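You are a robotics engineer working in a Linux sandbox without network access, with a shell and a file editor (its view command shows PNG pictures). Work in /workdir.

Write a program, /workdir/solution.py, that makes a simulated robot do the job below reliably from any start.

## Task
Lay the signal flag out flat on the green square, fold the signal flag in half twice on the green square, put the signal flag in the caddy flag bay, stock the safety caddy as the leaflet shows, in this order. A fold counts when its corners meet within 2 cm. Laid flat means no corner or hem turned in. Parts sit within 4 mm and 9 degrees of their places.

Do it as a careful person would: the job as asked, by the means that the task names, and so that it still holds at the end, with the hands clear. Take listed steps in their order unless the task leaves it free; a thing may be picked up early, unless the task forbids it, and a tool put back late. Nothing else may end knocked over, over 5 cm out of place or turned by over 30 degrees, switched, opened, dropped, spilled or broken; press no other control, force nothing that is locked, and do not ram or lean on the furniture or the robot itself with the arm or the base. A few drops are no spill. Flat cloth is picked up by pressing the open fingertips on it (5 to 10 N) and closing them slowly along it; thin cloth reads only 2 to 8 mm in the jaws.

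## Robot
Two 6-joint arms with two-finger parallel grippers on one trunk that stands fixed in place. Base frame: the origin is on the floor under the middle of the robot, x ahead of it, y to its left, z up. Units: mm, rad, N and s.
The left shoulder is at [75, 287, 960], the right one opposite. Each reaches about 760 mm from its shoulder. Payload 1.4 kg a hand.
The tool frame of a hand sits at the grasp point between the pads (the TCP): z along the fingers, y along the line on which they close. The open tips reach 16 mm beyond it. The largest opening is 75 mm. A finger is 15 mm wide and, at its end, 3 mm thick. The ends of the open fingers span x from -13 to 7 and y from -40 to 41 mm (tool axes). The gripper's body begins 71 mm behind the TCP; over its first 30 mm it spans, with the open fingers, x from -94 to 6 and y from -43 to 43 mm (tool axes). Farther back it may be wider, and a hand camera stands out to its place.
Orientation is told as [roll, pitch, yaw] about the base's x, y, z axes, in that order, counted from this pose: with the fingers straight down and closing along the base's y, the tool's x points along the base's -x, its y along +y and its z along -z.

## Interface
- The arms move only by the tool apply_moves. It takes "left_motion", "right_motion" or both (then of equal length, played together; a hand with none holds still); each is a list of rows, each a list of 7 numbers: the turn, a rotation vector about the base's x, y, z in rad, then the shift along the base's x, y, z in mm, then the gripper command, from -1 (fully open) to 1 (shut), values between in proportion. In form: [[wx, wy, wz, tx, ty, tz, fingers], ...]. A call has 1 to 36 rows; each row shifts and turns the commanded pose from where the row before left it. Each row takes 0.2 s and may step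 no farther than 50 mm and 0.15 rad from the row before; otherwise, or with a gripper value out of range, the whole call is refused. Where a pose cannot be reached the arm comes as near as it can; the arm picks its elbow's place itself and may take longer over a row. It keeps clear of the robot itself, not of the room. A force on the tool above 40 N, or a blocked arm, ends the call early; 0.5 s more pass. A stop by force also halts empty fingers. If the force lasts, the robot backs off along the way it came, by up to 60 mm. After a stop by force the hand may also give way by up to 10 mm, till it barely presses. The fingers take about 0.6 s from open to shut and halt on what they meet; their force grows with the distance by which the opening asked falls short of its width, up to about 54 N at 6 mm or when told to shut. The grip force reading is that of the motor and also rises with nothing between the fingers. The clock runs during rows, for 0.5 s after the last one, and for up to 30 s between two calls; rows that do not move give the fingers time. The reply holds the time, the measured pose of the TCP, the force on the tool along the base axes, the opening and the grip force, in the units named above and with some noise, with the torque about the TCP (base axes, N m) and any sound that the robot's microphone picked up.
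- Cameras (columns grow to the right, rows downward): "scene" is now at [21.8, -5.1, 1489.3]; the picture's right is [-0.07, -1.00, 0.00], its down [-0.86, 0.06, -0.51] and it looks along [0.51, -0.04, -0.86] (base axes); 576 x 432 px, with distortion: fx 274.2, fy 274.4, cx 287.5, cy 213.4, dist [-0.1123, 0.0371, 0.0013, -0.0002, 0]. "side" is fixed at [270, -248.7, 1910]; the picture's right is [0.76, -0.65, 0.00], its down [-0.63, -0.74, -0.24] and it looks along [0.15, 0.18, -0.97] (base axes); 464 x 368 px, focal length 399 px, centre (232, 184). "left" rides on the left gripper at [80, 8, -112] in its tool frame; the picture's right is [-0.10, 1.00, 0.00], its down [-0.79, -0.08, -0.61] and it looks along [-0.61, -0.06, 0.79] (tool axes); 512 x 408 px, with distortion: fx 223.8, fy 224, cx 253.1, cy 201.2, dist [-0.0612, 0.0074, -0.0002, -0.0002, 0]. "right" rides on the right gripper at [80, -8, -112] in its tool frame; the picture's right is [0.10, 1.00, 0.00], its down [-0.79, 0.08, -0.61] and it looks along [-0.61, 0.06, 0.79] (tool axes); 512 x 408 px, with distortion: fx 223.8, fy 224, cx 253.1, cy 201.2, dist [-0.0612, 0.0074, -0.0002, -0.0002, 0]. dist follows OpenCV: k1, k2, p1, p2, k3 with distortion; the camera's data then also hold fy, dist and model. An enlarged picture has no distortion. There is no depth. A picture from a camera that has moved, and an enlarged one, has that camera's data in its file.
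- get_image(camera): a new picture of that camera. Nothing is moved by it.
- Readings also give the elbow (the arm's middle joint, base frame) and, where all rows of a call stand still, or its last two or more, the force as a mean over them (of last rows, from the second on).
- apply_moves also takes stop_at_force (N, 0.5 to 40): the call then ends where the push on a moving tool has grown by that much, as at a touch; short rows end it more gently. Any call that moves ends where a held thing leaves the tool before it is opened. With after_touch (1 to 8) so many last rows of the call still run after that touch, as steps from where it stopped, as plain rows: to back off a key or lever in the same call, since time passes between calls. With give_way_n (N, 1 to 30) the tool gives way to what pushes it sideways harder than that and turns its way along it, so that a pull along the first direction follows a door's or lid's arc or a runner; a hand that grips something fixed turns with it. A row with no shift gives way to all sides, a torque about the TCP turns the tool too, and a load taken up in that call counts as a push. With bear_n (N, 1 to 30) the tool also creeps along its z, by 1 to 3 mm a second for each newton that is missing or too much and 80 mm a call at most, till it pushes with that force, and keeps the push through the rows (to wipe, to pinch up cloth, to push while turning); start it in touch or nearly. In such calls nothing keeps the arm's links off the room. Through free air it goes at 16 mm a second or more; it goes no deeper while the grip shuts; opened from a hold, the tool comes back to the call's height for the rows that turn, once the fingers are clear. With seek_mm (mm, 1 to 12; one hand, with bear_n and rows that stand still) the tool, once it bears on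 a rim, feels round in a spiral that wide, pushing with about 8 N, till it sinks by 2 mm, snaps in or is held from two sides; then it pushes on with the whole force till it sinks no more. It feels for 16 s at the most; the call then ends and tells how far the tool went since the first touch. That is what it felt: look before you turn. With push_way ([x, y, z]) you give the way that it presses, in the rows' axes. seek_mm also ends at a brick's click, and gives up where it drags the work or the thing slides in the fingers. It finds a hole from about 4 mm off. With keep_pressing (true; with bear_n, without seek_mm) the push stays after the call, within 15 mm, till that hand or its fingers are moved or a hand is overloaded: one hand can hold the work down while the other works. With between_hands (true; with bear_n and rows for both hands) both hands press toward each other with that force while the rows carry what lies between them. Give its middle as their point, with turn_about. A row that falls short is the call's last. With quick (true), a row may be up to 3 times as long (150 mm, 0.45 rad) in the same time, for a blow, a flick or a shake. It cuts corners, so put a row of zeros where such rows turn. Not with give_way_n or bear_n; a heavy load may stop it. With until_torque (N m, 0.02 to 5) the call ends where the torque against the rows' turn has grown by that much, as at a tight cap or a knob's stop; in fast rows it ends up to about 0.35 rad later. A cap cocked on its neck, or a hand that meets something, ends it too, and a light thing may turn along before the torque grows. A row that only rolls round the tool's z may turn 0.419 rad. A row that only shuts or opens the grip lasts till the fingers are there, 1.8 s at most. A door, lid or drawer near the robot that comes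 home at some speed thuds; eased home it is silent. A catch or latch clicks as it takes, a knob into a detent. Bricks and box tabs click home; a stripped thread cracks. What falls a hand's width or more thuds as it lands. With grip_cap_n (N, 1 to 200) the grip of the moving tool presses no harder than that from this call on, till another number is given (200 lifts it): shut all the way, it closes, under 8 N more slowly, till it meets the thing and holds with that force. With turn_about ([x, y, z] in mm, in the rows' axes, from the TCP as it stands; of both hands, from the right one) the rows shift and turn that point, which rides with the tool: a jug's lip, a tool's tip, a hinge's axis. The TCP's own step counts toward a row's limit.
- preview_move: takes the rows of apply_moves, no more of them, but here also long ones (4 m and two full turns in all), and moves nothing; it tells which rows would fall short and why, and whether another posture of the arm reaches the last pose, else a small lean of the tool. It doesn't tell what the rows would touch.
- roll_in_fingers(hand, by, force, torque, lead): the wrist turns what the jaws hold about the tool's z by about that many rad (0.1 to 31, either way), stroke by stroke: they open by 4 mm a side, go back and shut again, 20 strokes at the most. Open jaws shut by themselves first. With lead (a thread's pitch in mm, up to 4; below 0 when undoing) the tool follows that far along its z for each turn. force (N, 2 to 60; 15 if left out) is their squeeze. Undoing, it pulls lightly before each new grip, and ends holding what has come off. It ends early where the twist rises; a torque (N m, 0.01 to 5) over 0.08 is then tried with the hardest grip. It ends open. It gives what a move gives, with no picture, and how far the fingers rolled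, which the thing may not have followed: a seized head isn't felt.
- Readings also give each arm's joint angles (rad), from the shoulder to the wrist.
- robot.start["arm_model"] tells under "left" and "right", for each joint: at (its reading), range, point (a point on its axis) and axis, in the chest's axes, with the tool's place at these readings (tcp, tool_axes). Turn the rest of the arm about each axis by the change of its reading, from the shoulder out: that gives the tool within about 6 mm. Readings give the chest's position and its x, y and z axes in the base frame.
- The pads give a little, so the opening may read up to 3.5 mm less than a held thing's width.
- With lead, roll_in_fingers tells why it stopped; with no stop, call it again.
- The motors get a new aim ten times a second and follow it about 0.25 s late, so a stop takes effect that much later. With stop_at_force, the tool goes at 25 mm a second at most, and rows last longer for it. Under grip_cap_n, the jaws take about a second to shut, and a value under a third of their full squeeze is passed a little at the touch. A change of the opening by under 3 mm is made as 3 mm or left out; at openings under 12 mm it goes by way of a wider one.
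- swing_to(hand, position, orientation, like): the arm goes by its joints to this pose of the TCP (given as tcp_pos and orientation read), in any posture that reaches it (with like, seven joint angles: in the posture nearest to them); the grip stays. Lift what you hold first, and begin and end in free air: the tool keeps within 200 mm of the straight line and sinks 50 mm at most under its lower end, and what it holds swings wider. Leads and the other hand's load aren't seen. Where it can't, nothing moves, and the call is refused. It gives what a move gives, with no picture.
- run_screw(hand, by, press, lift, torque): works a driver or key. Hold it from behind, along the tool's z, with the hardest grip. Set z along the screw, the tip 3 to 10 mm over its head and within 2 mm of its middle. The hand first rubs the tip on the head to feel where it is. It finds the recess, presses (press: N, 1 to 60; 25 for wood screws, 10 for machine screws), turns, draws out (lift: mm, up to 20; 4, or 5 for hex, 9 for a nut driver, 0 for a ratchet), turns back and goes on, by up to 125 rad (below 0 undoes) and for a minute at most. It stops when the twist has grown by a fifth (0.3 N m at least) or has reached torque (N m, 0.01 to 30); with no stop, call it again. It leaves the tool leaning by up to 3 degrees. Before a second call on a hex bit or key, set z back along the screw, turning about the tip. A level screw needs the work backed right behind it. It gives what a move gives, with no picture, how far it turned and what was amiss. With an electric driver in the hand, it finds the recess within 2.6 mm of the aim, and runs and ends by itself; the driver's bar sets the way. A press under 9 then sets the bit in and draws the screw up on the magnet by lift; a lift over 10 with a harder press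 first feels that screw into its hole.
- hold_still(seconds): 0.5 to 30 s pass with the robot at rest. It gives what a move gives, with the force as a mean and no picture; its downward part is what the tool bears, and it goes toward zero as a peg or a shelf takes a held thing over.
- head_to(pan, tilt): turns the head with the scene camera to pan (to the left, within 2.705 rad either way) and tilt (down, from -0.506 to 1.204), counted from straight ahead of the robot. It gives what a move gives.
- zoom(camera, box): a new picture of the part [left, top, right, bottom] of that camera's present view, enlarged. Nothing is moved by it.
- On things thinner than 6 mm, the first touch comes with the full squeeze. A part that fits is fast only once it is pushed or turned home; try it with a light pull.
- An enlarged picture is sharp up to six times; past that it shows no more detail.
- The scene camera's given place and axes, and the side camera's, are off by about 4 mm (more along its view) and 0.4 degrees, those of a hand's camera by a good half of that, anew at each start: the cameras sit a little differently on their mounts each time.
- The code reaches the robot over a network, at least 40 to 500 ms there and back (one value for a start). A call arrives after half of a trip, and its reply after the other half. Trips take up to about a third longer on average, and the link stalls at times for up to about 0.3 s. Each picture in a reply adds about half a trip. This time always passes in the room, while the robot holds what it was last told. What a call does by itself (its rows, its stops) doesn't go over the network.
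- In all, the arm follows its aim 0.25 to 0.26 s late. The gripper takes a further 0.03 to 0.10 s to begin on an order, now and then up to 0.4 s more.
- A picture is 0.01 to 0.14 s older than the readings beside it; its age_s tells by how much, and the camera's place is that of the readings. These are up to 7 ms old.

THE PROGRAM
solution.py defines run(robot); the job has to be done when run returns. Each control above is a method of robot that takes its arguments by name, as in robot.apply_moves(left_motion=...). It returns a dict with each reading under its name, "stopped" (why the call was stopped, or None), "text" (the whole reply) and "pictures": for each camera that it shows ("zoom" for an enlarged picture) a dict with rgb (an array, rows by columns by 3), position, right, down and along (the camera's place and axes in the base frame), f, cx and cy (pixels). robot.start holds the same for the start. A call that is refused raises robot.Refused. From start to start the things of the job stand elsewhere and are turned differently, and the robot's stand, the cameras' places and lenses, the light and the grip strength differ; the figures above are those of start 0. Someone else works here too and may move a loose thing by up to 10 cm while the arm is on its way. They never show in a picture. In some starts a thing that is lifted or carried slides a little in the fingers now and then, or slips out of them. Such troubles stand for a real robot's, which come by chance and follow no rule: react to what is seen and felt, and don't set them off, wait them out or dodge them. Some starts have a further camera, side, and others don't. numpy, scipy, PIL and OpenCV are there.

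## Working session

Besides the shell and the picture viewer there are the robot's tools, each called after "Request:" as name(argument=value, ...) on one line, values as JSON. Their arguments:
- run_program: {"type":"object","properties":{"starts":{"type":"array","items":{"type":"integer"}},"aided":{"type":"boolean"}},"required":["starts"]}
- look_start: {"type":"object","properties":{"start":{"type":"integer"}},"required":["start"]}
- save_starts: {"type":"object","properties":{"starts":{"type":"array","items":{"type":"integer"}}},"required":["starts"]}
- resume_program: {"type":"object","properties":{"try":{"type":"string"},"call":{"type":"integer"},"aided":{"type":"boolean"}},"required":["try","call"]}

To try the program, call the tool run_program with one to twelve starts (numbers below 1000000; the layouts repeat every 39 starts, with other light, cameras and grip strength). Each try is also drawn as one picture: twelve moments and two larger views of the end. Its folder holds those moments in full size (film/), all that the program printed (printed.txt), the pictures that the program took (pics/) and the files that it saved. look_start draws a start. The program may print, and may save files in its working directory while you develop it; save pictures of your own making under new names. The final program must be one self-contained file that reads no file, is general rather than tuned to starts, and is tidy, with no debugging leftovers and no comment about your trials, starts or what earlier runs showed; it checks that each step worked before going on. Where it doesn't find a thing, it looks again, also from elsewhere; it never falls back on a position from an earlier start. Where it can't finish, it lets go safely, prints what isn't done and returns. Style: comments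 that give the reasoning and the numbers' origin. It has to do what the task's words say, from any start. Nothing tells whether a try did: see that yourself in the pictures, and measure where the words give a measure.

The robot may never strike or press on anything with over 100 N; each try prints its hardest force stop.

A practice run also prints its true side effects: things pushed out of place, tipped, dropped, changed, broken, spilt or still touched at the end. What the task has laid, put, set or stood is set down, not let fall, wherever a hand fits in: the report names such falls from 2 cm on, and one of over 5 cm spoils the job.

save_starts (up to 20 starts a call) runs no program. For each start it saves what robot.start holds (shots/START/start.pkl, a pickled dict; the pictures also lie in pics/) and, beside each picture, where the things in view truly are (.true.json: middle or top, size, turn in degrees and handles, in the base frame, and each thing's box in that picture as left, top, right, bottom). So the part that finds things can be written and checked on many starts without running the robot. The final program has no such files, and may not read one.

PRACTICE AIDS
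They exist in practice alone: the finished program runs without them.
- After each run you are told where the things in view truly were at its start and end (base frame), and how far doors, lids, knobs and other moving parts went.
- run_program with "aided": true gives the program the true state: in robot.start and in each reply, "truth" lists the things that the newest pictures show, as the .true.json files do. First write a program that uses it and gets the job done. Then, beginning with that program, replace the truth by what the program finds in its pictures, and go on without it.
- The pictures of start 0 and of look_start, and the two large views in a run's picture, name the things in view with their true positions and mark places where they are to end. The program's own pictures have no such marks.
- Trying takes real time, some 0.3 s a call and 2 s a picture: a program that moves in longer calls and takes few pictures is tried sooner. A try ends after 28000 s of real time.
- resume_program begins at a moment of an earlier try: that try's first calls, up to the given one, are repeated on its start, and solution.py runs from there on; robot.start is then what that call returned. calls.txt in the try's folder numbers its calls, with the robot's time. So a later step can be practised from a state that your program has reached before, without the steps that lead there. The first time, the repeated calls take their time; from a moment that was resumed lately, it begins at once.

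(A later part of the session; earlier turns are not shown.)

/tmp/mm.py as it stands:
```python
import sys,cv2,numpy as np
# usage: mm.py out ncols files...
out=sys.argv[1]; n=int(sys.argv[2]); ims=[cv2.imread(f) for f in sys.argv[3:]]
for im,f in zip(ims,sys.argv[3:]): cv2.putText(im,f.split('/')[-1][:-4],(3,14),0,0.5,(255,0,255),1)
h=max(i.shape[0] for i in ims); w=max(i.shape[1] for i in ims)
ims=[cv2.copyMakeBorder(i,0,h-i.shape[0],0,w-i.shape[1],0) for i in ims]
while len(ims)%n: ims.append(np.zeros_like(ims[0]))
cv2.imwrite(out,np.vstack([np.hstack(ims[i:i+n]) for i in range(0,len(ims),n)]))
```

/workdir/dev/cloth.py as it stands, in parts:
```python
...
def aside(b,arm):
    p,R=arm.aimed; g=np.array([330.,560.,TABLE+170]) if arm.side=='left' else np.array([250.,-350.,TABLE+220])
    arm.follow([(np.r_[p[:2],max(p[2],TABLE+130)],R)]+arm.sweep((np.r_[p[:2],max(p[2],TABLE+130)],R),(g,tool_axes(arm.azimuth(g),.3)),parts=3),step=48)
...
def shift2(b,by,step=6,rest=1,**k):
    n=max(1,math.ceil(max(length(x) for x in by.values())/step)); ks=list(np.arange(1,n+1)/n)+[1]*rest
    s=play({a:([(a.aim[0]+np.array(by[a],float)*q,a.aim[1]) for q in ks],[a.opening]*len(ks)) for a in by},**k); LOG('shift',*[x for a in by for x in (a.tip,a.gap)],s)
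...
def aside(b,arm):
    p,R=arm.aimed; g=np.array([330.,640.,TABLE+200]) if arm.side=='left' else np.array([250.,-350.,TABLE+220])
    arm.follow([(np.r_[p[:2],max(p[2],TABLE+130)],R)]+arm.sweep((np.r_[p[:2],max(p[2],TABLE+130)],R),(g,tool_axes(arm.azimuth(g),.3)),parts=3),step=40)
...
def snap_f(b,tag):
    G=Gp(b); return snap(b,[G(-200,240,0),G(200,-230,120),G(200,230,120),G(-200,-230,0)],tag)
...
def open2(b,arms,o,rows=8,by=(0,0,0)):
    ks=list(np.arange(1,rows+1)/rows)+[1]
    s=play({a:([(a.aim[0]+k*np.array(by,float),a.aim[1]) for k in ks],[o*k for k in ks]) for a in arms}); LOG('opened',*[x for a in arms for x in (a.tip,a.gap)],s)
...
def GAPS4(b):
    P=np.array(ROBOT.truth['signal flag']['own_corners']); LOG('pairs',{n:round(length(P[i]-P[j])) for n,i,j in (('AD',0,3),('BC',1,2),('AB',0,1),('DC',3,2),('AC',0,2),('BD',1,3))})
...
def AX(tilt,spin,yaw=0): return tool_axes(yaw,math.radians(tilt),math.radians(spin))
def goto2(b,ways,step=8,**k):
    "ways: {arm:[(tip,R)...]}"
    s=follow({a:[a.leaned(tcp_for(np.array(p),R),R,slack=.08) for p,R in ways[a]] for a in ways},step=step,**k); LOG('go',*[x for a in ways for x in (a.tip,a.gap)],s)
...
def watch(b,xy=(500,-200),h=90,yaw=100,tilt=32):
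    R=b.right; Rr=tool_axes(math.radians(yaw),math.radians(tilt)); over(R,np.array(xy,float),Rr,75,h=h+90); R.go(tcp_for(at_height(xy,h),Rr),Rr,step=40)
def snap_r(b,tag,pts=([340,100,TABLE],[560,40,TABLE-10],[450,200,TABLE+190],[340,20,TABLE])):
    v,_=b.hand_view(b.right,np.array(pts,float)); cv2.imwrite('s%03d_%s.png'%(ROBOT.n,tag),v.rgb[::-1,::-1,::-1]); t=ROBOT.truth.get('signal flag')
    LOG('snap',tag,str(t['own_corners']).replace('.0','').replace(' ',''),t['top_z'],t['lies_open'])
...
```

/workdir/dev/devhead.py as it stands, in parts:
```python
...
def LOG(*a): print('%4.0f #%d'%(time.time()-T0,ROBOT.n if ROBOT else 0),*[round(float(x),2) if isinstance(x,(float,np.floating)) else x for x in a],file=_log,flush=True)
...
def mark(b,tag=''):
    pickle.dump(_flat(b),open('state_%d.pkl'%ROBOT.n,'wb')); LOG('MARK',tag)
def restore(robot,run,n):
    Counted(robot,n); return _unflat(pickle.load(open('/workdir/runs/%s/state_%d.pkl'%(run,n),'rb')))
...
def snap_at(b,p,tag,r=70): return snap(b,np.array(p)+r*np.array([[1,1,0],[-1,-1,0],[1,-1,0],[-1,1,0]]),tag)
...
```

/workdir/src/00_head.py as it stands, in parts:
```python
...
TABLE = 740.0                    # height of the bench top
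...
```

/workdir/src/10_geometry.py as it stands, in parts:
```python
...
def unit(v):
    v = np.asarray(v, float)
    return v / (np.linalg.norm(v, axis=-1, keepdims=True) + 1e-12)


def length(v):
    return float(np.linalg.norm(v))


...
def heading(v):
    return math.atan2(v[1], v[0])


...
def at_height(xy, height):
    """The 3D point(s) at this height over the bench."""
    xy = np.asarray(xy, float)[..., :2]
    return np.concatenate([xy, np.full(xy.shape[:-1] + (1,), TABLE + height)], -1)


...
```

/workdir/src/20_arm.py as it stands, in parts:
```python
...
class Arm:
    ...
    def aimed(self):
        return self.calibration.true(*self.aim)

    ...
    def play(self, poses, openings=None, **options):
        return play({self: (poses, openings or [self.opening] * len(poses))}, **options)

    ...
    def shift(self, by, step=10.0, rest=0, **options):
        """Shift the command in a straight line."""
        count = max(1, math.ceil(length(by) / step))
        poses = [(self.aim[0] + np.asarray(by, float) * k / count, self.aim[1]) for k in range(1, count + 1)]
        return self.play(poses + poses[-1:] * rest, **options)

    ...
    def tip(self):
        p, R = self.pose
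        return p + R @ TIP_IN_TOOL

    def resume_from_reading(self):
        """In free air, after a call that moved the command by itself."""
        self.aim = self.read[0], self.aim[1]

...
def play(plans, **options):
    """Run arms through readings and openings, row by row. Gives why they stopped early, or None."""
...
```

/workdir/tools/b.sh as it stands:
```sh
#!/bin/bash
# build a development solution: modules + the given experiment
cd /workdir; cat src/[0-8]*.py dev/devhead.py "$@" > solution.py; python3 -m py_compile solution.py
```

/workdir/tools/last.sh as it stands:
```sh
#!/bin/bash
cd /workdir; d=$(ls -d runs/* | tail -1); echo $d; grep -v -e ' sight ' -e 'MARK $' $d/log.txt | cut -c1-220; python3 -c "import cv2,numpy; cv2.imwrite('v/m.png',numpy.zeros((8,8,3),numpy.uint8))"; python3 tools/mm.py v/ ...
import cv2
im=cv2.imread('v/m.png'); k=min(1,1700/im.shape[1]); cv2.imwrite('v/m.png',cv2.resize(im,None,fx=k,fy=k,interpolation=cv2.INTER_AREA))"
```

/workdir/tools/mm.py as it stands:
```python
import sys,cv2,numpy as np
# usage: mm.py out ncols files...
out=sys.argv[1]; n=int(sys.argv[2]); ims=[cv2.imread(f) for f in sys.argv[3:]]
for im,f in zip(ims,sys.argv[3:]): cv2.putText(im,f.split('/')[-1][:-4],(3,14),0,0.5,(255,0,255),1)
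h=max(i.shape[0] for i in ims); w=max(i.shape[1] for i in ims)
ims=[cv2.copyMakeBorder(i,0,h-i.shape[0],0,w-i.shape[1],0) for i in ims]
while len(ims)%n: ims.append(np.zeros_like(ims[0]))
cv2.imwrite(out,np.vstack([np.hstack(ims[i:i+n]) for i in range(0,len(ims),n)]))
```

```bash
cd /workdir; sed -n 225,268p dev/cloth.py | cut -c1-260; for e in 62 63 73 74 83 88 47 48 49 53; do echo "== e$e"; cat dev/e$e.py; done
```

```text
    lowp=lambda: arm.pose[0]+arm.pose[1]@low
    xy=edge-d*18
    over(arm,xy+d*12,R,opening,h=110)
    arm.go(at(xy,h+10),R,step=25,rest=2); arm.settle(at(xy,h+10),R,tolerance=2); 
    arm.shift(at_height(xy+4*d,h)-lowp(),step=5,rest=1); LOG('down',lowp(),arm.force)
    if pics: snap_hand(b,arm,'down')
    arm.shift(at_height(edge-3*d,h)-lowp(),step=5,rest=1); LOG('near',lowp(),arm.force)
    arm.shift(at_height(edge+depth*d,h)-lowp(),step=5,rest=1); LOG('in',lowp(),arm.force)
    if pics: snap_hand(b,arm,'in')
    arm.fingers(19,rows=4,rest=0); arm.play([arm.aim],[0]); LOG('shut',arm.tip,arm.gap)
    if pics: snap_hand(b,arm,'shut')
    return arm.gap>.3
def hook_in(b,arm,edge,head,tilt=50,spin=90,depth=18,h=2,opening=0):
    R=tool_axes(head,math.radians(tilt),math.radians(spin)); d=toward(head)
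    xy=edge-d*18
    over(arm,xy+d*12,R,opening,h=110)
    p=tcp_for(at_height(xy,h+10),R); arm.go(p,R,step=25,rest=2); arm.settle(p,R,tolerance=2)
    for k in (-14,-3,depth): arm.shift(at_height(edge+k*d,h)-arm.tip,step=5,rest=1); LOG('in',arm.tip,arm.force)
    return R
def hook_in(b,arm,edge,head,tilt=50,spin=90,depth=18,h=2,opening=0):
    R=tool_axes(head,math.radians(tilt),math.radians(spin)); d=toward(head)
    xy=edge-d*30
    over(arm,xy+d*12,R,opening,h=110)
    p=tcp_for(at_height(xy,h+8),R); arm.go(p,R,step=25,rest=2); arm.settle(p,R,tolerance=2)
    for k,g in ((-24,.8),(-16,.6),(-8,.6),(2,.6),(depth,.5)):
        goal=at_height(edge+k*d,h); off=goal-arm.tip; off[2]*=g; arm.shift(off,step=4,rest=1); LOG('in',arm.tip,arm.force)
    return R
def fold_line(b):
    "ends of the fold (near/fly end, far end), outward normal, depth of C"
    A,B,C,D,u,v=flag_axes(b); C0=A+305*u+381*v; n=unit(C0-C); m=(C+C0)/2; dep=length(C0-C)/2
    far=C0-v*dep/(n@v); l=dep/max(n@u,1e-3)
    near=C0-u*l if l<305 else A+381*v-v*(dep-305*(n@u))/(n@v)
    return near,far,n,dep,math.degrees(math.atan2(n@u,n@v)),l
def FL(b,tag=''):
    near,far,n,dep,ang,l=fold_line(b); A,B,C,D,u,v=flag_axes(b); t=ROBOT.truth['signal flag']
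    LOG('fold',tag,'depth',dep,'angle',ang,'fly leg',l,'B',(B-A)@u,(B-A)@v,t['own_corners'][1][2],'Cz',t['own_corners'][2][2],'top',t['top_z'],'open',t['lies_open'])
def snap_w(b,tag,c=(430,330),r=230): return snap(b,np.array([[c[0]+r*i,c[1]+r*j,TABLE] for i in (-1,1) for j in (-1,1)]),tag)
def twist(b,arm,a,e,ang,closing,opening=75,force=5,step=2.5,parts=1,tag=None):
    "press at a with the given closing heading, go to e while turning by ang"
    best=None
    for yaw in (closing-math.pi/2,closing+math.pi/2):
        for tilt in np.radians([0,5,10,15,20,25,30,-5,-10,-15]):
            R0=tool_axes(yaw,tilt); s=min(arm.slack(tcp_for(at_height(a+(e-a)*k,0),Rk),Rk) for k in (0,.5,1) for Rk in [turn([0,0,ang*k])@R0])
            if best is None or min(s,.16)>best[0]+.005: best=(min(s,.16),R0)
== e62
def run(robot):
    b=restore(robot,'057_start0',192); L,R=b.left,b.right; G=Gp(b); snap_sq(b,'start'); xe=G(0,0,0)[0]-217; FL(b)
    c,r=mass(b); tow(b,L,np.array([xe+290,230])-c,0,tag='m'); mark(b,'moved')
    n=fold_line(b)[2]; tow(b,L,[-50,175],wrap(math.pi-heading(n)),parts=2); snap_w(b,'turned',c=(480,380)); FL(b); LOG(math.degrees(heading(fold_line(b)[2]))); mark(b,'t')
    near,far,n,dep,ang,l=fold_line(b); c,r=mass(b); xf=(near[0]+far[0])/2; LOG(near,far,c)
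    tow(b,L,[xe-10-xf,0],wrap(math.pi-heading(n)),ahead=25); snap_w(b,'edge'); mark(b,'edge')
    near,far,n,dep,ang,l=fold_line(b); c,r=mass(b); xf=(near[0]+far[0])/2; A,B,C,D,u,v=flag_axes(b); LOG(near,far,c)
    a=c+[55,0]; R0=tool_axes(L.azimuth(a)); press(b,L,a,R0,0,3)
    for j in range(9):
        d=(45 if j==0 else 12); slide(b,L,[-1,0],(d,),tag='q%d'%j)
        if ROBOT.truth['signal flag']['own_corners'][2][2]<660: break
    mark(b,'dropped')
    slide(b,L,[1,0],(30,70,130,200))
    off(L); aside(b,L); snap_w(b,'end',c=(480,380)); mark(b,'e')
== e63
def run(robot):
    b=restore(robot,'074_start0',246); L,R=b.left,b.right; G=Gp(b); snap_w(b,'start',c=(480,380)); xe=G(0,0,0)[0]-217
    goal=G(-15,-10,0)[:2]
    c,r=mass(b); u=flag_axes(b)[4]; tow(b,L,goal-c,-heading(u),parts=2); aside(b,L); snap_sq(b,'placed'); mark(b,'p')
    c,r=mass(b); u=flag_axes(b)[4]; LOG(c-goal,math.degrees(heading(u)))
== e73
def run(robot):
    b=restore(robot,'075_start0',260); L,R=b.left,b.right; G=Gp(b); snap_f(b,'start')
    A,B,C,D,u,v=flag_axes(b); o=52; yaw=heading(u)
    pl=(A+D)/2+16*v; pr=(B+C)/2-16*v
    ax={L:AX(0,90,yaw),R:way_axes(R,[pr],heading(u))}
    down2(b,{L:(pl,ax[L]),R:(pr,ax[R])},o,7)
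    for o1 in (36,19):
        close2(b,(L,R),L.opening,o1,rows=5,force=7); snap_tips(b,L,'l'); snap_tips(b,R,'r')
    play({a:([a.aim],[0]) for a in (L,R)}); LOG(L.gap,R.gap)
    shift2(b,{a:[0,0,22] for a in (L,R)},step=4)
    for a in (L,R): a.resume_from_reading()
    snap_f(b,'up'); mark(b,'up')
    if min(L.gap,R.gap)<.5: return
    s0={L:pl,R:pr}; T={L:45,R:30}
    P=lambda a,k,h,t:(at_height(s0[a]+u*k,h),turn(-math.radians(T[a]*t)*np.array([-u[1],u[0],0]))@ax[a])
    for j,pts in enumerate(([(0,80,0),(45,145,0)],[(30,130,.1),(0,100,.4)],[(-40,60,.8),(-80,25,1),(-95,10,1)])):
        goto2(b,{a:[P(a,*q) for q in pts] for a in (L,R)}); snap_f(b,'c%d'%j); mark(b)
    s0=L.tip[:2]; e=R.tip[:2]
    open2(b,(R,),30); shift2(b,{R:[-30,0,60]},step=10); aside(b,R); snap_f(b,'one'); GAPS(b); mark(b,'one')
    P=lambda k,h,x,s:(at_height(s0+(e-s0)*k+[x,0],h),AX(45,s,yaw))
    for j,pts in enumerate(([(.04,35,3,75),(.13,75,10,55)],[(.3,120,20,28)],[(.5,145,25,0)],[(.7,120,20,-28)],[(.87,75,10,-58)],[(.96,38,3,-80),(1,18,0,-90)])):
        goto2(b,{L:[P(*q) for q in pts]},step=7); snap_f(b,'t%d'%j); mark(b)
    open2(b,(L,),30); shift2(b,{L:[-40,0,60]},step=10)
    aside(b,L); snap_f(b,'end'); snap_at(b,[420,120,TABLE],'end',r=110); GAPS4(b); mark(b,'e')
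== e74
def run(robot):
    b=restore(robot,'085_start0',276); L,R=b.left,b.right; G=Gp(b); snap_f(b,'start')
    pl,pr=L.tip[:2],R.tip[:2]; pl=np.array([467.8,376.7]); pr=np.array([456,33.7]); v=unit(pr-pl); u=np.array([-v[1],v[0]]); yaw=heading(u)
    ax={a:a.aimed[1] for a in (L,R)}
    s0={L:pl,R:pr}; T={L:45,R:30}
    P=lambda a,k,h,t:(at_height(s0[a]+u*k,h),turn(-math.radians(T[a]*t)*np.array([-u[1],u[0],0]))@ax[a])
    for j,pts in enumerate(([(0,80,0),(40,135,.3),(90,140,.7)],[(30,112,1)],[(-15,80,1)],[(-55,45,1),(-90,10,1)])):
        goto2(b,{a:[P(a,*q) for q in pts] for a in (L,R)}); snap_f(b,'c%d'%j); mark(b)
    s0=L.tip[:2]; e=R.tip[:2]
    open2(b,(R,),30); shift2(b,{R:[-30,0,60]},step=10); aside(b,R); snap_f(b,'one'); GAPS(b); mark(b,'one')
    fold_two(b,s0,e,yaw,([(12,30,0,60,45),(45,55,3,20,48)],[(100,110,12,5,55)],[(170,175,22,0,60)],[(-110,115,15,0,60)],[(-55,62,6,-10,52)],[(-20,35,2,-55,46),(0,18,0,-90,45)]))
== e83
def run(robot): fold_try(robot,([(12,28,0,65,45),(45,50,0,30,47),(90,55,0,-10,48),(140,62,15,-50,46),(-140,98,55,-75,35),(-60,122,105,-85,22)],[(0,128,145,-90,15)],[(5,115,120,-90,20)],[(5,105,78,-90,28)],[(5,86,40,-90,38)],[(3,55,13,-90,45)],[(0,18,0,-90,45)]))
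== e88
def run(robot): deep_try(robot,[(12,28,0,65,45),(45,50,0,30,47),(90,55,0,-10,48),(130,58,5,-55,52),(150,57,5,-90,56)],55,([(-100,50,0,-85,60)],[(0,35,0,-90,60)],[(0,16,-3,-90,58)]))
== e47
def run(robot):
    b=restore(robot,'040_start0',73); L,R=b.left,b.right; G=Gp(b); snap_sq(b,'start')
    A,B,C,D,u,v=flag_axes(b); move_flag(b,L,A+150*u+110*v,np.array([-25,110]),0,math.pi/2); aside(b,L); snap_sq(b,'moved'); mark(b)
    for k in range(6):
        A,B,C,D,u,v=flag_axes(b); s=(240,190,250,150,240,190)[k]
        wB,wC=(381+(B-A)@v)/2-10,(381+(C-A)@v)/2-10; w=wB+(wC-wB)*s/305
        f=A+s*u+w*v; stroke1(b,L,f-55*v,f+60*v,10); snap_sq(b,'k%d'%k)
    aside(b,L); snap_sq(b,'end'); mark(b)
== e48
def run(robot):
    b=restore(robot,'056_start0',133); L,R=b.left,b.right; G=Gp(b); snap_sq(b,'start')
    for k in range(7):
        A,B,C,D,u,v=flag_axes(b); s=(150,220,80,150,220,80,150)[k]
        wB,wC=(381+(B-A)@v)/2-10,(381+(C-A)@v)/2-10; w=wB+(wC-wB)*s/305
        f=A+s*u+w*v; stroke1(b,L,f-55*v,f+70*v,2); snap_sq(b,'k%d'%k); mark(b)
    aside(b,L); snap_sq(b,'end'); mark(b)
== e49
def run(robot):
    b=restore(robot,'057_start0',192); L,R=b.left,b.right; G=Gp(b); snap_sq(b,'start')
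    for k,(s,h) in enumerate(((40,0),(265,0),(150,0),(40,-1),(265,-1),(150,-1),(90,-1.5),(215,-1.5))):
        A,B,C,D,u,v=flag_axes(b)
        wB,wC=(381+(B-A)@v)/2-10,(381+(C-A)@v)/2-10; w=wB+(wC-wB)*s/305
        f=A+s*u+w*v; stroke1(b,L,f-50*v,f+70*v,h); snap_sq(b,'k%d'%k); mark(b)
    aside(b,L); snap_sq(b,'end'); mark(b)
== e53
def run(robot):
    b=restore(robot,'009_start0',38); L,R=b.left,b.right; G=Gp(b); snap_sq(b,'start'); FL(b)
    A,B,C,D,u,v=flag_axes(b)
    move_flag(b,L,A+130*u+110*v,np.array([-25,130]),0,math.pi/2); aside(b,L); snap_sq(b,'moved'); FL(b); mark(b)
    for k,(s,h) in enumerate(((.12,4),(.12,3),(.3,4),(.15,3),(.4,4),(.2,3))):
        near,far,n,dep,ang,l=fold_line(b); f=near+s*(far-near)
        stroke1(b,L,f-50*n,f+60*n,h); snap_sq(b,'k%d'%k); FL(b); mark(b)
    aside(b,L); snap_sq(b,'end'); mark(b)
```

```bash
cd /workdir; cat src/10_geometry.py src/30_bench.py
```

```text
# ---------------------------------------------------------------------------
# Geometry and cameras
# ---------------------------------------------------------------------------
def turn(vector):
    """Rotation matrix of a rotation vector."""
    return cv2.Rodrigues(np.asarray(vector, float))[0]


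def turn_of(matrix):
    """Rotation vector of a rotation matrix."""
    return Rotation.from_matrix(matrix).as_rotvec()


def unit(v):
    v = np.asarray(v, float)
    return v / (np.linalg.norm(v, axis=-1, keepdims=True) + 1e-12)


def length(v):
    return float(np.linalg.norm(v))


def wrap(angle, period=2 * math.pi):
    return (angle + period / 2) % period - period / 2


def heading(v):
    return math.atan2(v[1], v[0])


def toward(angle):
    return np.array([math.cos(angle), math.sin(angle)])


def at_height(xy, height):
    """The 3D point(s) at this height over the bench."""
    xy = np.asarray(xy, float)[..., :2]
    return np.concatenate([xy, np.full(xy.shape[:-1] + (1,), TABLE + height)], -1)


def placed(pose, xy):
    """Where points of a thing lie whose pose on the bench is (x, y, yaw)."""
    c, s = math.cos(pose[2]), math.sin(pose[2])
    return np.asarray(xy, float) @ np.array([[c, s], [-s, c]]) + pose[:2]


def local(pose, xy):
    """The inverse of placed()."""
    c, s = math.cos(pose[2]), math.sin(pose[2])
    return (np.asarray(xy, float)[..., :2] - pose[:2]) @ np.array([[c, -s], [s, c]])


def box_corners(size, margin=0.0):
    """Corners of a rectangle, anticlockwise from the far left one."""
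    return np.array([[1, 1], [-1, 1], [-1, -1], [1, -1]]) * (np.array(size) / 2 + margin)


WOOD, ORANGE, GREEN, DARK, RED, YELLOW, PALE, BLUE = range(1, 9)


def colour_classes(rgb):
    """Class of each pixel. Hue (degrees) keeps the things apart in any light:
    red 1-8, orange 17-23, wood 30-41, yellow 44-56, green 84-146, blue about 218."""
    smooth = cv2.GaussianBlur(rgb, (0, 0), 0.9).astype(np.float32) / 255
    hue, sat, val = cv2.split(cv2.cvtColor(smooth, cv2.COLOR_RGB2HSV))
    hue = np.where(hue > 330, hue - 360, hue)
    classes = np.zeros(hue.shape, np.uint8)
    classes[(sat < 0.32) & (val < 0.42)] = DARK
    classes[val < 0.13] = DARK
    classes[(sat < 0.3) & (val >= 0.42)] = PALE
    lit = val > 0.18
    classes[lit & (hue > 26) & (hue < 46) & (sat >= 0.32) & (sat < 0.7)] = WOOD
    classes[lit & (hue > 12) & (hue <= 26) & (sat > 0.55)] = ORANGE
    classes[lit & (hue <= 12) & (sat > 0.5)] = RED
    classes[lit & (hue > 36) & (hue < 64) & (sat > np.interp(hue, [40, 46], [0.7, 0.52]))] = YELLOW
    classes[(val > 0.22) & (hue > 68) & (hue < 175) & (sat > 0.12) & (classes != PALE)] = GREEN
    classes[(hue > 68) & (hue < 175) & (sat > 0.12) & (val >= 0.42) & (val < 0.78)] = GREEN
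    classes[lit & (hue > 200) & (hue < 245) & (sat > 0.35)] = BLUE
    return classes


def sample(image, uv, smooth=True):
    """Values of an image at pixel positions of any shape; 0 outside it."""
    flat = np.clip(uv, -1e4, 1e4).reshape(-1, 2).astype(np.float32)
    count = len(flat)
    flat = np.vstack([flat, np.zeros((-count % 256 + 256, 2), np.float32)])  # remap wants a 2D block
    out = cv2.remap(image, flat.reshape(-1, 256, 2), None,
                    cv2.INTER_LINEAR if smooth else cv2.INTER_NEAREST)
    return out.reshape(len(flat), -1)[:count].reshape(uv.shape[:-1] + image.shape[2:])


class View:
    """A picture with its camera: place p and axes R (columns right, down, along)."""

    def __init__(self, picture):
        self.rgb = np.ascontiguousarray(picture["rgb"])
        self.p = np.array(picture["position"], float)
        axes = np.array([picture["right"], picture["down"], picture["along"]], float).T
        self.R = Rotation.from_matrix(axes).as_matrix()
        self.f = np.array([picture["f"], picture.get("fy", picture["f"])], float)
        self.centre = np.array([picture["cx"], picture["cy"]], float)
        self.dist = np.array(picture.get("dist", np.zeros(5)), float)
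        self.size = np.array(self.rgb.shape[1::-1])
        self.classes = colour_classes(self.rgb)
        self.smooth = cv2.GaussianBlur(self.rgb.astype(np.float32), (0, 0), 0.7)

    def at(self, p, R):
        """The same picture, taken to be from another pose."""
        view = copy.copy(self)
        view.p, view.R = p, R
        return view

    def nudged(self, step):
        """The same picture, its camera turned by step[:3] and shifted by step[3:6]."""
        return self.at(self.p + step[3:6], turn(step[:3]) @ self.R)

    def project(self, points):
        q = (np.asarray(points, float) - self.p) @ self.R
        # Points far off the axis are kept out there: the lens model folds them back.
        depth = np.maximum(q[..., 2], 0.5 * np.hypot(q[..., 0], q[..., 1]) + 1e-6)
        x, y = q[..., 0] / depth, q[..., 1] / depth
        k1, k2, p1, p2, k3 = self.dist
        r = x * x + y * y
        bent = np.stack([x * k + 2 * p1 * x * y + p2 * (r + 2 * x * x),
                         y * k + p1 * (r + 2 * y * y) + 2 * p2 * x * y], -1)
        return bent * self.f + self.centre

    def inside(self, uv, border=0):
        return np.all((uv >= border) & (uv <= self.size - 1 - border), -1)

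    def hide(self, polygon):
        """Take a polygon (pixels) out of all measurements."""
        cv2.fillPoly(self.classes, [np.round(np.clip(polygon, -1e4, 1e4)).astype(np.int32)], 0)


class Plan:
    """A picture redrawn as a map of the level plane at some height; rows run along x."""

    def __init__(self, view, low, high, height, step):
        self.low, self.step = np.array(low, float), step
        self.xy = np.stack(np.meshgrid(np.arange(low[0], high[0], step),
                                       np.arange(low[1], high[1], step), indexing="ij"), -1)
        uv = view.project(at_height(self.xy, height))
        self.rgb = sample(view.smooth, uv)
        self.classes = sample(view.classes, uv, smooth=False)

    def mask(self, *classes):
        return np.isin(self.classes, classes)

    def best_match(self, layers, yaws, reach):
        """The pose (x, y, yaw) and score at which a pattern fits best.
        Each layer is a mask with a function that weighs the pattern's own points."""
        ticks = np.arange(-round(reach / self.step), round(reach / self.step) + 1) * self.step
        grid = np.stack(np.meshgrid(ticks, ticks, indexing="ij"), -1)
        best = (None, -np.inf)
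        for yaw in yaws:
            own = local(np.array([0, 0, yaw]), grid)
            score = sum(cv2.filter2D(mask.astype(np.float32), -1, weigh(own).astype(np.float32),
                                     borderType=cv2.BORDER_CONSTANT) for mask, weigh in layers)
            cell = np.unravel_index(score.argmax(), score.shape)
            if score[cell] * self.step ** 2 > best[1]:
                best = (np.array([*self.xy[cell], yaw]), score[cell] * self.step ** 2)
        return best


def within(own, size, margin=0.0, middle=(0.0, 0.0)):
    """Which points lie in a rectangle."""
    return np.all(np.abs(own - middle) <= np.array(size) / 2 + margin, -1)


# ---------------------------------------------------------------------------
# Fitting outlines to pictures
# ---------------------------------------------------------------------------
class Outline:
    """Points on edges. Each has the edge's direction, the way out of the thing, and
    the colour classes to be met inside and outside (as bit sets)."""

    def __init__(self, points, along, out, inner, outer):
        self.points = np.asarray(points, float)
        self.along, self.out = (np.broadcast_to(v, self.points.shape) for v in (along, out))
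        self.inner, self.outer = (
            np.full(len(points), sum(1 << c for c in classes)) for classes in (inner, outer))

    def __add__(self, other):
        both = copy.copy(self)
        for name, value in vars(self).items():
            setattr(both, name, np.concatenate([value, getattr(other, name)]))
        return both

    def __radd__(self, zero):
        return self


def straight_edge(a, b, inner, outer, count=56):
    """A level edge from a to b with the thing on its left."""
    share = (np.arange(1, count) / count)[:, None]
    along = unit(b - a)
    return Outline(a + share * (b - a), along, np.cross(along, UP), inner, outer)


def square_outline(pose):
    corners = at_height(placed(pose, box_corners(SQUARE)), 0)
    return sum(straight_edge(corners[i - 1], corners[i], [GREEN], [WOOD]) for i in range(4))


def caddy_outline(pose, eye):
    """The rims of the holes, and the caddy's outline as it shows from the eye."""
    angles = np.arange(32) * math.pi / 16
    out = np.c_[np.cos(angles), np.sin(angles), 0 * angles]
    edges = [Outline(at_height(placed(pose, hole[:2]), FOAM) + hole[2] * out, np.cross(UP, out),
                     out, [DARK, ORANGE], [DARK]) for hole in HOLES.values()]
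    corners = placed(pose, box_corners(CADDY))
    for i in range(4):
        a, b = corners[i - 1], corners[i]
        # A wall that faces the eye ends at its foot, any other at its rim.
        faces_eye = np.dot([b[1] - a[1], a[0] - b[0]], eye[:2] - a) > 0
        height = 0 if faces_eye else RIM
        edges.append(straight_edge(at_height(a, height), at_height(b, height), [ORANGE], [WOOD, GREEN]))
    return sum(edges)


def find_edges(view, outline, reach):
    """Look up to reach pixels across each outline point for the edge that it stands for.
    Gives which were found, where (pixels), and the edges' outward normals."""
    uv = view.project(outline.points)
    along = unit(view.project(outline.points + 0.5 * outline.along) - uv)
    normal = np.c_[along[:, 1], -along[:, 0]]
    outward = view.project(outline.points + 0.5 * outline.out) - uv
    normal *= np.where((normal * outward).sum(1) < 0, -1, 1)[:, None]
    offsets = np.arange(-reach - 4, reach + 4.01, 0.5)
    probes = uv[:, None] + normal[:, None] * offsets[:, None]
    profile = sum(sample(view.smooth, probes + k * along[:, None]) for k in (-1.5, 0, 1.5)) / 3
    slope = 2 * np.linalg.norm(ndimage.gaussian_filter1d(profile, 1.5, axis=1, order=1), axis=2)
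    bits = 1 << sample(view.classes, probes, smooth=False).astype(int)
    # The colours are read 3 px (6 probes) to either side, clear of the blur.
    right_colours = ((np.roll(bits, 6, 1) & outline.inner[:, None] > 0)
                     & (np.roll(bits, -6, 1) & outline.outer[:, None] > 0))
    peak = (slope > np.roll(slope, 1, 1)) & (slope >= np.roll(slope, -1, 1)) & (slope > 3.5)
    # Grain makes slopes of up to about 3 levels a pixel; from 12 on an edge is beyond doubt.
    merit = np.where(peak & right_colours & (np.abs(offsets) <= reach),
                     np.minimum(slope, 12) * np.exp(-(offsets / reach) ** 2), 0)
    best = np.clip(merit.argmax(1), 1, len(offsets) - 2)
    a, b, c = (slope[np.arange(len(uv)), best + k] for k in (-1, 0, 1))
    offset = offsets[best] + np.clip(0.25 * (a - c) / np.minimum(a - 2 * b + c, -1e-6), -0.5, 0.5)
    spot = uv + normal * offset[:, None]
    return (merit.max(1) > 0) & view.inside(spot, 4), spot, normal


class Fit:
    """Fits numbers x so that outlines meet the edges in their pictures.
    scene(x) gives a list of (view, outline); spread tells how far from start x may be."""

    PIXEL_NOISE = 0.6   # three times the scatter, as neighbouring points err alike

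    def __init__(self, scene, start, spread, reaches=(12, 8, 5, 3, 2)):
        start, spread = np.array(start, float), np.array(spread, float)
        self.x = start
        for reach in reaches:
            edges = [find_edges(view, outline, reach) for view, outline in scene(self.x)]

            def misses(x):
                return np.concatenate([
                    ((view.project(outline.points[found]) - spot[found]) * normal[found]).sum(1)
                    for (view, outline), (found, spot, normal) in zip(scene(x), edges)])

            for _ in range(3):   # Gauss-Newton; Cauchy weights shut out false edges
                self.miss = misses(self.x)
                slopes = np.array([(misses(self.x + step) - self.miss) * 1e3
                                   for step in np.diag(spread) * 1e-3]).reshape(len(start), -1).T
                weight = 1 / (1 + (self.miss / (0.25 * reach)) ** 2) / self.PIXEL_NOISE ** 2
                firmness = slopes.T @ (slopes * weight[:, None])
                pull = slopes.T @ (weight * self.miss) + (self.x - start) / spread
                self.x = self.x - spread * np.linalg.solve(firmness + np.eye(len(start)), pull)
        self.information = firmness / np.outer(spread, spread)
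        self.doubt = spread * np.sqrt(np.diag(np.linalg.inv(firmness + np.eye(len(start)))))
        self.found = np.concatenate([found for found, _, _ in edges])
        self.agreeing = int((np.abs(self.miss) < 1.0).sum())


# ---------------------------------------------------------------------------
# The bench as the cameras show it
# ---------------------------------------------------------------------------
# What the gripper hides from its own camera at any opening, as (right, down) over depth.
GRIPPER_IN_VIEW = np.array([[-0.36, -0.2], [0.36, -0.2], [0.95, 0.35], [0.95, 1.2], [-0.95, 1.2], [-0.95, 0.35]])


class Bench:
    """Knows where the green square and the caddy are, and takes calibrated pictures."""

    def __init__(self, robot):
        self.robot = robot
        self.left, self.right = Arm(robot, "left"), Arm(robot, "right")
        self.head_error = np.zeros(6)
        self.square = self.caddy = self.head = None

    def park(self, arm):
        """Lift a hand and take it to the side, out of the head camera's view of the bench."""
        side = 1 if arm.side == "left" else -1
        p, R = arm.aimed
        spot = np.array([150.0, side * 600.0, TABLE + 240])
        lifted = np.array([p[0], p[1], max(p[2], TABLE + 200)])
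        # An arc round the arm's base keeps it clear of its own shoulder.
        base = ARM_BASE[arm.side][:2]
        start, end = arm.azimuth(p), arm.azimuth(spot)
        way = [(lifted, R)]
        for share in (0.4, 0.7, 1.0):
            azimuth = start + share * (end - start)
            out = (1 - share) * length(p[:2] - base) + share * length(spot[:2] - base)
            xy = at_height(base + out * toward(azimuth), 240)
            way.append((xy, tool_axes(azimuth, 0.25 + max(0, out - 400) / 450)))
        arm.follow(way, step=48)

    def overview(self):
        self.head = View(self.robot.get_image(camera="scene")["pictures"]["scene"])
        return self.head.nudged(self.head_error)

    def enlarge(self, camera, wide, points):
        """An enlarged picture of the part of a camera's wide view that holds the points."""
        uv = wide.project(np.reshape(points, (-1, 3)))
        half = np.minimum(np.maximum(np.ptp(uv, axis=0) / 2 + 4, 24), wide.size / 2)
        middle = np.clip((uv.min(0) + uv.max(0)) / 2, half, wide.size - half)
        box = [int(v) for v in (*(middle - half), *(middle + half))]
        return View(self.robot.zoom(camera=camera, box=box)["pictures"]["zoom"])

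    def close_up(self, points):
        """An enlarged picture of these points from the head, its pose corrected."""
        return self.enlarge("scene", self.head.nudged(self.head_error), points).nudged(self.head_error)

    @staticmethod
    def spot_square(view):
        plan = Plan(view, (100, -800), (900, 800), 0, 5.0)
        green, wood = plan.mask(GREEN), plan.mask(WOOD)
        pose, score = plan.best_match(
            [(green, lambda own: 2.0 * within(own, SQUARE) - within(own, SQUARE, 40)),
             (wood, lambda own: -1.0 * within(own, SQUARE))], np.radians(np.arange(-88, 92, 2)), 330)
        # The flag hides up to three quarters of it.
        return pose if score > 0.12 * np.prod(SQUARE) else None

    @staticmethod
    def spot_caddy(view):
        plan = Plan(view, (100, -800), (900, 800), FOAM, 5.0)
        foam_size, foam_middle = (122, 224), (95, 0)

        def rim(own):
            return within(own, CADDY, 2) & ~within(own, foam_size, 0, foam_middle)

        pose, score = plan.best_match(
            [(plan.mask(ORANGE), lambda own: 1.0 * rim(own)),
             (plan.mask(DARK), lambda own: 1.0 * within(own, foam_size, 0, foam_middle)),
             (plan.mask(WOOD, GREEN), lambda own: -1.0 * within(own, CADDY))],
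            np.radians(np.arange(-180, 180, 3)), 210)
        return pose if score > 0.3 * np.prod(CADDY) else None

    def survey(self):
        """Find square and caddy. Their known sizes on the level bench also show how the head
        camera sits on its mount (off by about 4 mm and 0.4 degrees)."""
        for pan, tilt in ((-0.12, 1.0), (0.25, 0.95), (-0.45, 0.95), (0.0, 0.75)):
            self.robot.head_to(pan=pan, tilt=tilt)
            self.left.rest()
            wide = self.overview()
            square, caddy = self.spot_square(wide), self.spot_caddy(wide)
            if square is None or caddy is None:
                continue
            of_square = self.close_up(at_height(placed(square, box_corners(SQUARE, 25)), 0))
            of_caddy = self.close_up(at_height(placed(caddy, box_corners(CADDY, 30)), 20))

            def scene(x):
                return [(of_square.nudged(x), square_outline(x[6:9])),
                        (of_caddy.nudged(x), caddy_outline(x[9:], wide.p))]

            fit = Fit(scene, np.r_[np.zeros(6), square, caddy],
                      np.r_[[0.007] * 3, [4.0] * 3, [30, 30, 0.1] * 2], reaches=(20, 14, 9, 5, 3, 2))
            if fit.agreeing > 300:
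                self.head_error, self.square, self.caddy = fit.x[:6], fit.x[6:9], fit.x[9:]
                return
        raise Failed("the green square and the caddy were not found")

    def hand_view(self, arm, points=None):
        """A picture from a hand, enlarged if points are given, posed by the calibration.
        Also gives the hand's reading at that moment."""
        if points is None:
            view = View(self.robot.get_image(camera=arm.side)["pictures"][arm.side])
        else:
            wide = arm.lens.at(*arm.camera_pose(*arm.pose))
            view = self.enlarge(arm.side, wide, points)
        read = arm.hand_pose(view)
        return view.at(*arm.camera_pose(*arm.calibration.true(*read))), read

    def rough_turn(self, view):
        """Before any calibration a hand is off by up to 7 degrees. Try turns of its camera
        until the colours on and round square and caddy fall into place."""
        grid = np.stack(np.meshgrid(np.arange(-240, 241, 12.0), np.arange(-240, 241, 12.0)), -1).reshape(-1, 2)
        patches = [(self.caddy, within(grid, BAY, -4, BAY_MIDDLE), FOAM, ORANGE),
                   (self.caddy, within(grid, (110, 215), 0, (95, 0)), FOAM, DARK),
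                   (self.caddy, within(grid, (20, 234), 0, (180, 0)), RIM, WOOD),
                   (self.square, within(grid, SQUARE, -4) & ~within(grid, SQUARE, -30), 0, GREEN),
                   (self.square, within(grid, SQUARE, 30) & ~within(grid, SQUARE, 4), 0, WOOD)]
        points = np.vstack([at_height(placed(pose, grid[part]), height) for pose, part, height, _ in patches])
        wanted = np.concatenate([np.full(part.sum(), colour) for _, part, _, colour in patches])

        def score(twist):
            seen = sample(view.classes, view.nudged(np.r_[twist, 0, 0, 0]).project(points), smooth=False)
            return (seen == wanted).sum() - 3 * ((seen != wanted) & np.isin(seen, (WOOD, ORANGE, GREEN))).sum()

        best = np.zeros(3)
        for spacing in np.radians([2.0, 0.7]):
            ticks = spacing * np.arange(-4, 5)
            best = max(best + np.stack(np.meshgrid(ticks, ticks, ticks), -1).reshape(-1, 3), key=score)
        return view.nudged(np.r_[best, 0, 0, 0])

    def sight(self, arm, rough=False):
        """Measure a hand's true pose against square and caddy and teach its calibration."""
        view, read = self.hand_view(arm)
        view.hide(GRIPPER_IN_VIEW * view.f + view.centre)
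        if rough:
            view = self.rough_turn(view)
        outline = square_outline(self.square) + caddy_outline(self.caddy, view.p)
        tcp = arm.hand_pose(view)[0]

        def posed(x):
            return view.at(tcp + turn(x[:3]) @ (view.p - tcp) + x[3:], turn(x[:3]) @ view.R)

        spread = np.r_[[0.04] * 3, [15.0] * 3] * (1 if rough else 0.4)
        fit = Fit(lambda x: [(posed(x), outline)], np.zeros(6), spread,
                  reaches=(14, 10, 7, 5, 3, 2) if rough else (8, 5, 3, 2))
        good = fit.agreeing > max(120 if rough else 50, 0.75 * fit.found.sum())
        LOG("sight", arm.side, tcp, fit.agreeing, fit.found.sum(), np.degrees(fit.x[:3]), fit.x[3:], fit.doubt[3:])
        if good:
            arm.calibration.learn(read, arm.hand_pose(posed(fit.x)), fit.information)
        return good

    def least_tilt(self, arm, p, spin=0.0, slack=0.12):
        """The most upright tool axes with which an arm reaches a point."""
        for tilt in np.radians(np.arange(0, 61, 5)):
            R = tool_axes(arm.azimuth(p), tilt, spin)
            if arm.slack(p, R) > slack:
                break
        return R

    def calibrate(self, arm, stations):
        """Sight the bench from stations (xy, height, spin) until the arm knows its errors."""
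        for xy, height, spin in stations:
            p = at_height(xy, height)
            arm.go(p, self.least_tilt(arm, p, spin), step=48, rest=4)
            self.sight(arm, rough=len(arm.calibration.sightings) < 3)
        if len(arm.calibration.sightings) < 3:
            raise Failed(f"the {arm.side} hand's camera could not make out the bench")
```

View /workdir/v/m.png

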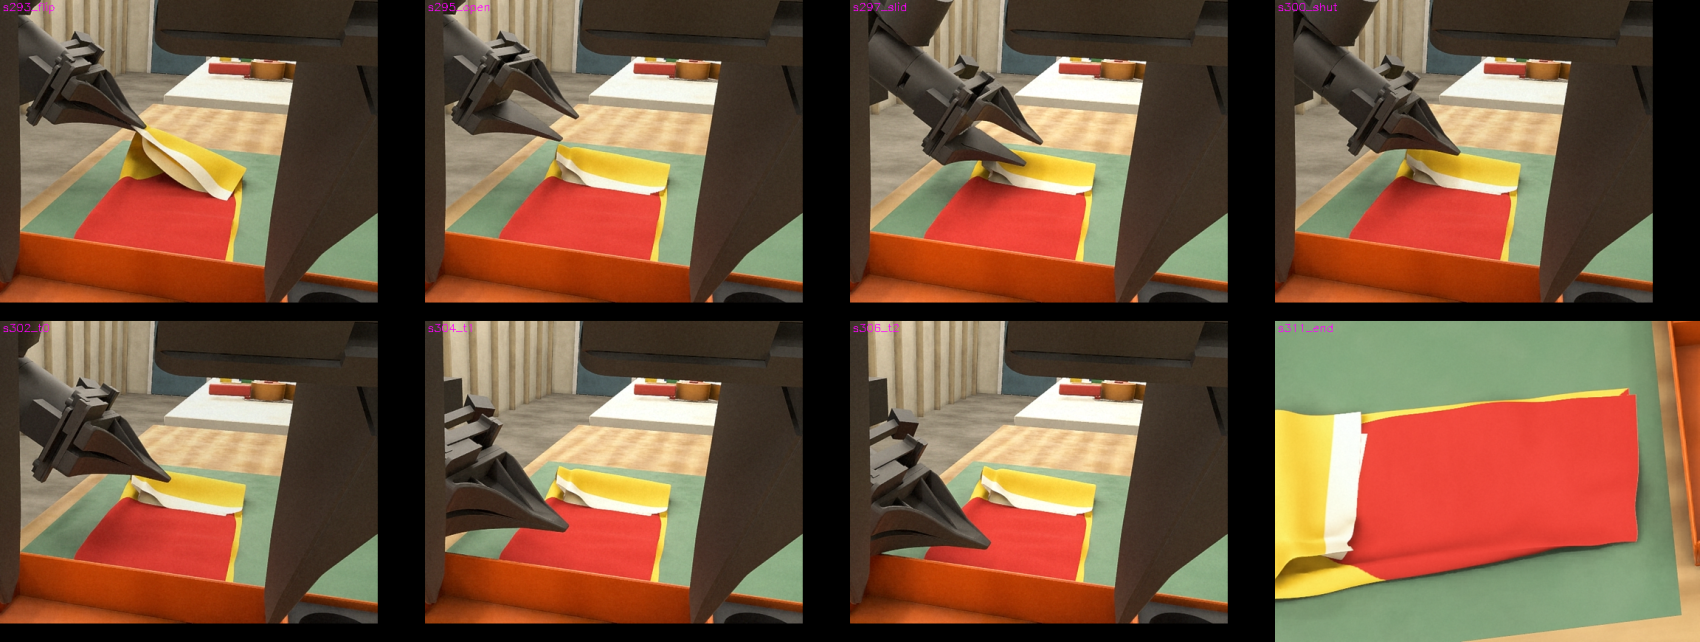

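```bash
cd /workdir; cat >> dev/cloth.py <<'EOF'
def deep2(robot,path,slide=55,o=18,tilt=56,step=11,ck=('086_start0',289),e=(364.7,36.6),inward=4,out=(35,20)):
    b=restore(robot,*ck); L=b.left; s0=L.tip[:2]; e=np.array(e); d=unit(e-s0); n=length(e-s0); u=np.array([-d[1],d[0]]); yaw=heading(u)
    P=lambda y,h,x,s,t,w=0:(at_height(s0+d*y+u*x,h),AX(t,s,yaw+math.radians(w)))
    watch(b,(470,-190),h=110,tilt=28); near=([340,400,TABLE],[560,300,TABLE-10],[450,400,TABLE+150],[340,280,TABLE])
    LOG(L.tip); goto2(b,{L:[P(0,12,0,90,tilt)]},step=step)
    open2(b,(L,),o,rows=3); snap_r(b,'open',near)
    for k in (.3,.65,1):
        L.shift(P(inward*k,12,slide*k,90,tilt)[0]-L.tip,step=6,rest=1); LOG(L.tip,L.force)
    snap_r(b,'slid',near); snap_f(b,'slid')
    L.play([L.aim],[0]); L.resume_from_reading(); LOG('gap',L.gap); snap_r(b,'shut',near); mark(b,'deep')
    deep_path(b,path,s0,e,slide,inward,step,out)
def deep_path(b,path,s0,e,slide=55,inward=4,step=11,out=(35,20)):
    L=b.left; e=np.array(e); d=unit(e-s0); n=length(e-s0); u=np.array([-d[1],d[0]]); yaw=heading(u)
    P=lambda y,h,x,s,t,w=0:(at_height(s0+d*(y+inward if y>0 else n+y-inward)+u*(x+slide),h),AX(t,s,yaw+math.radians(w)))
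    for j,pts in enumerate(path):
        goto2(b,{L:[P(*q) for q in pts]},step=step); snap_r(b,'t%d'%j); mark(b)
    open2(b,(L,),20,rows=3); z=L.aimed[1][:,2]; L.shift(np.r_[d*out[0],0]-z*out[1],step=6); shift2(b,{L:[-30,0,70]},step=15)
    aside(b,L); snap_at(b,[430,130,TABLE],'end',r=110); GAPS4(b); mark(b,'e')
EOF
cat > dev/e89.py <<'EOF'
def run(robot): deep2(robot,([(8,35,0,70,56),(40,55,0,30,56)],[(90,58,0,-15,56),(140,55,0,-60,58)],[(-120,50,0,-85,58)],[(-40,48,0,-90,58)],[(0,32,0,-90,58),(0,16,0,-90,58)]))
EOF
tools/b.sh dev/cloth.py dev/e89.py
```

```text
(no output)
```

Request:
resume_program(try="086_start0", call=289, aided=true)

```text
start 0: the program ran to its end; ended at 660 s after 27 calls; force stops 0; side effects: none; picture: runs/101_start0/film.png
truly, at the start (base frame, mm): signal flag middle [485.0, 176.0, 743.0], its own corners [[326.0, 320.0, 740.0], [334.0, 25.0, 740.0], [550.0, 239.0, 741.0], [629.0, 351.0, 740.0]], 74% lying open; green square top [485.0, 215.0, 740.0], turned -90.0 degrees; caddy flag bay top [437.0, -135.0, 744.0], turned -90.0 degrees; signal horn middle [485.0, -342.0, 804.0], turned 43.0 degrees; flashlight middle [572.0, -547.0, 797.0], turned 57.0 degrees; spare plug tube middle [487.0, -420.0, 790.0], turned -137.0 degrees; shear pin tube middle [365.0, -455.0, 775.0], turned -53.0 degrees; large bung middle [425.0, -474.0, 782.0], turned 18.0 degrees; medium bung middle [553.0, -440.0, 776.0], turned -125.0 degrees; small bung middle [420.0, -359.0, 770.0], turned -109.0 degrees; patch tub middle [360.0, -324.0, 778.0], turned -177.0 degrees; safety caddy middle [500.0, -135.0, 760.0], turned -90.0 degrees
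truly, at the end (base frame, mm): signal flag middle [437.0, 113.0, 752.0], its own corners [[521.0, 101.0, 746.0], [483.0, 11.0, 740.0], [469.0, 3.0, 741.0], [495.0, 132.0, 741.0]], 26% lying open; green square top [485.0, 215.0, 740.0], turned -90.0 degrees; caddy flag bay top [437.0, -135.0, 744.0], turned -90.0 degrees; signal horn middle [485.0, -342.0, 804.0], turned 43.0 degrees; flashlight middle [572.0, -547.0, 797.0], turned 57.0 degrees; spare plug tube middle [487.0, -420.0, 790.0], turned -137.0 degrees; shear pin tube middle [365.0, -455.0, 775.0], turned -53.0 degrees; large bung middle [425.0, -474.0, 782.0], turned 18.0 degrees; medium bung middle [553.0, -440.0, 776.0], turned -125.0 degrees; small bung middle [420.0, -359.0, 770.0], turned -109.0 degrees; patch tub middle [360.0, -324.0, 778.0], turned -177.0 degrees; safety caddy middle [500.0, -135.0, 760.0], turned -90.0 degrees; caddy leaflet middle [916.0, -123.0, 873.0], turned -78.0 degrees
```

```bash
cd /workdir; tools/last.sh
```

```text
runs/101_start0
  25 #291 [375.71 379.58 751.05]
  32 #292 go [371.2  380.05 747.95] 1.8 None
  39 #293 opened [375.35 380.72 753.66] 17.8 None
  40 #294 snap open [[512,394,740],[493,18,740],[488,14,741],[505,391,741]] 766.0 0.48
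  44 #295 [394.25 376.6  756.64] [-0.7 -0.1  1.9]
  49 #296 [411.82 374.64 752.2 ] [-0.9  0.   1.7]
  54 #297 [430.01 373.92 751.64] [-0.9  0.8  0.1]
  55 #298 snap slid [[527,390,740],[486,15,740],[479,11,741],[520,386,741]] 770.0 0.43
  57 #299 snap slid [[527,390,740],[485,15,740],[479,11,741],[520,386,741]] 770.0 0.43
  61 #300 gap 1.8
  62 #301 snap shut [[528,389,740],[485,15,740],[479,11,741],[521,386,741]] 771.0 0.43
  62 #301 MARK deep
  75 #302 go [430.91 332.68 795.54] 1.8 None
  77 #303 snap t0 [[529,387,751],[485,15,740],[479,10,741],[521,381,757]] 821.0 0.43
  95 #304 go [423.23 233.17 790.51] 1.8 None
  97 #305 snap t1 [[538,240,740],[486,15,740],[478,10,741],[527,241,740]] 811.0 0.37
 107 #306 go [425.1  156.56 791.03] 1.8 None
 108 #307 snap t2 [[535,160,745],[485,14,740],[477,9,741],[521,213,740]] 804.0 0.33
 119 #308 go [422.52  75.54 790.24] 1.8 None
 121 #309 snap t3 [[524,121,751],[484,13,740],[473,6,741],[499,157,742]] 804.0 0.28
 129 #310 go [423.08  38.17 764.67] 1.8 None
 131 #311 snap t4 [[517,100,752],[483,11,740],[470,4,741],[492,133,742]] 794.0 0.25
 138 #312 opened [427.04  39.3  773.22] 18.9 None
 152 #314 shift [370.97  -0.57 831.14] 19.7 None
 156 #316 snap end [[521,101,746],[483,11,740],[469,3,741],[495,132,741]] 783.0 0.26
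 156 #316 pairs {'AD': 41, 'BC': 16, 'AB': 98, 'DC': 132, 'AC': 111, 'BD': 122}
 156 #316 MARK e
```

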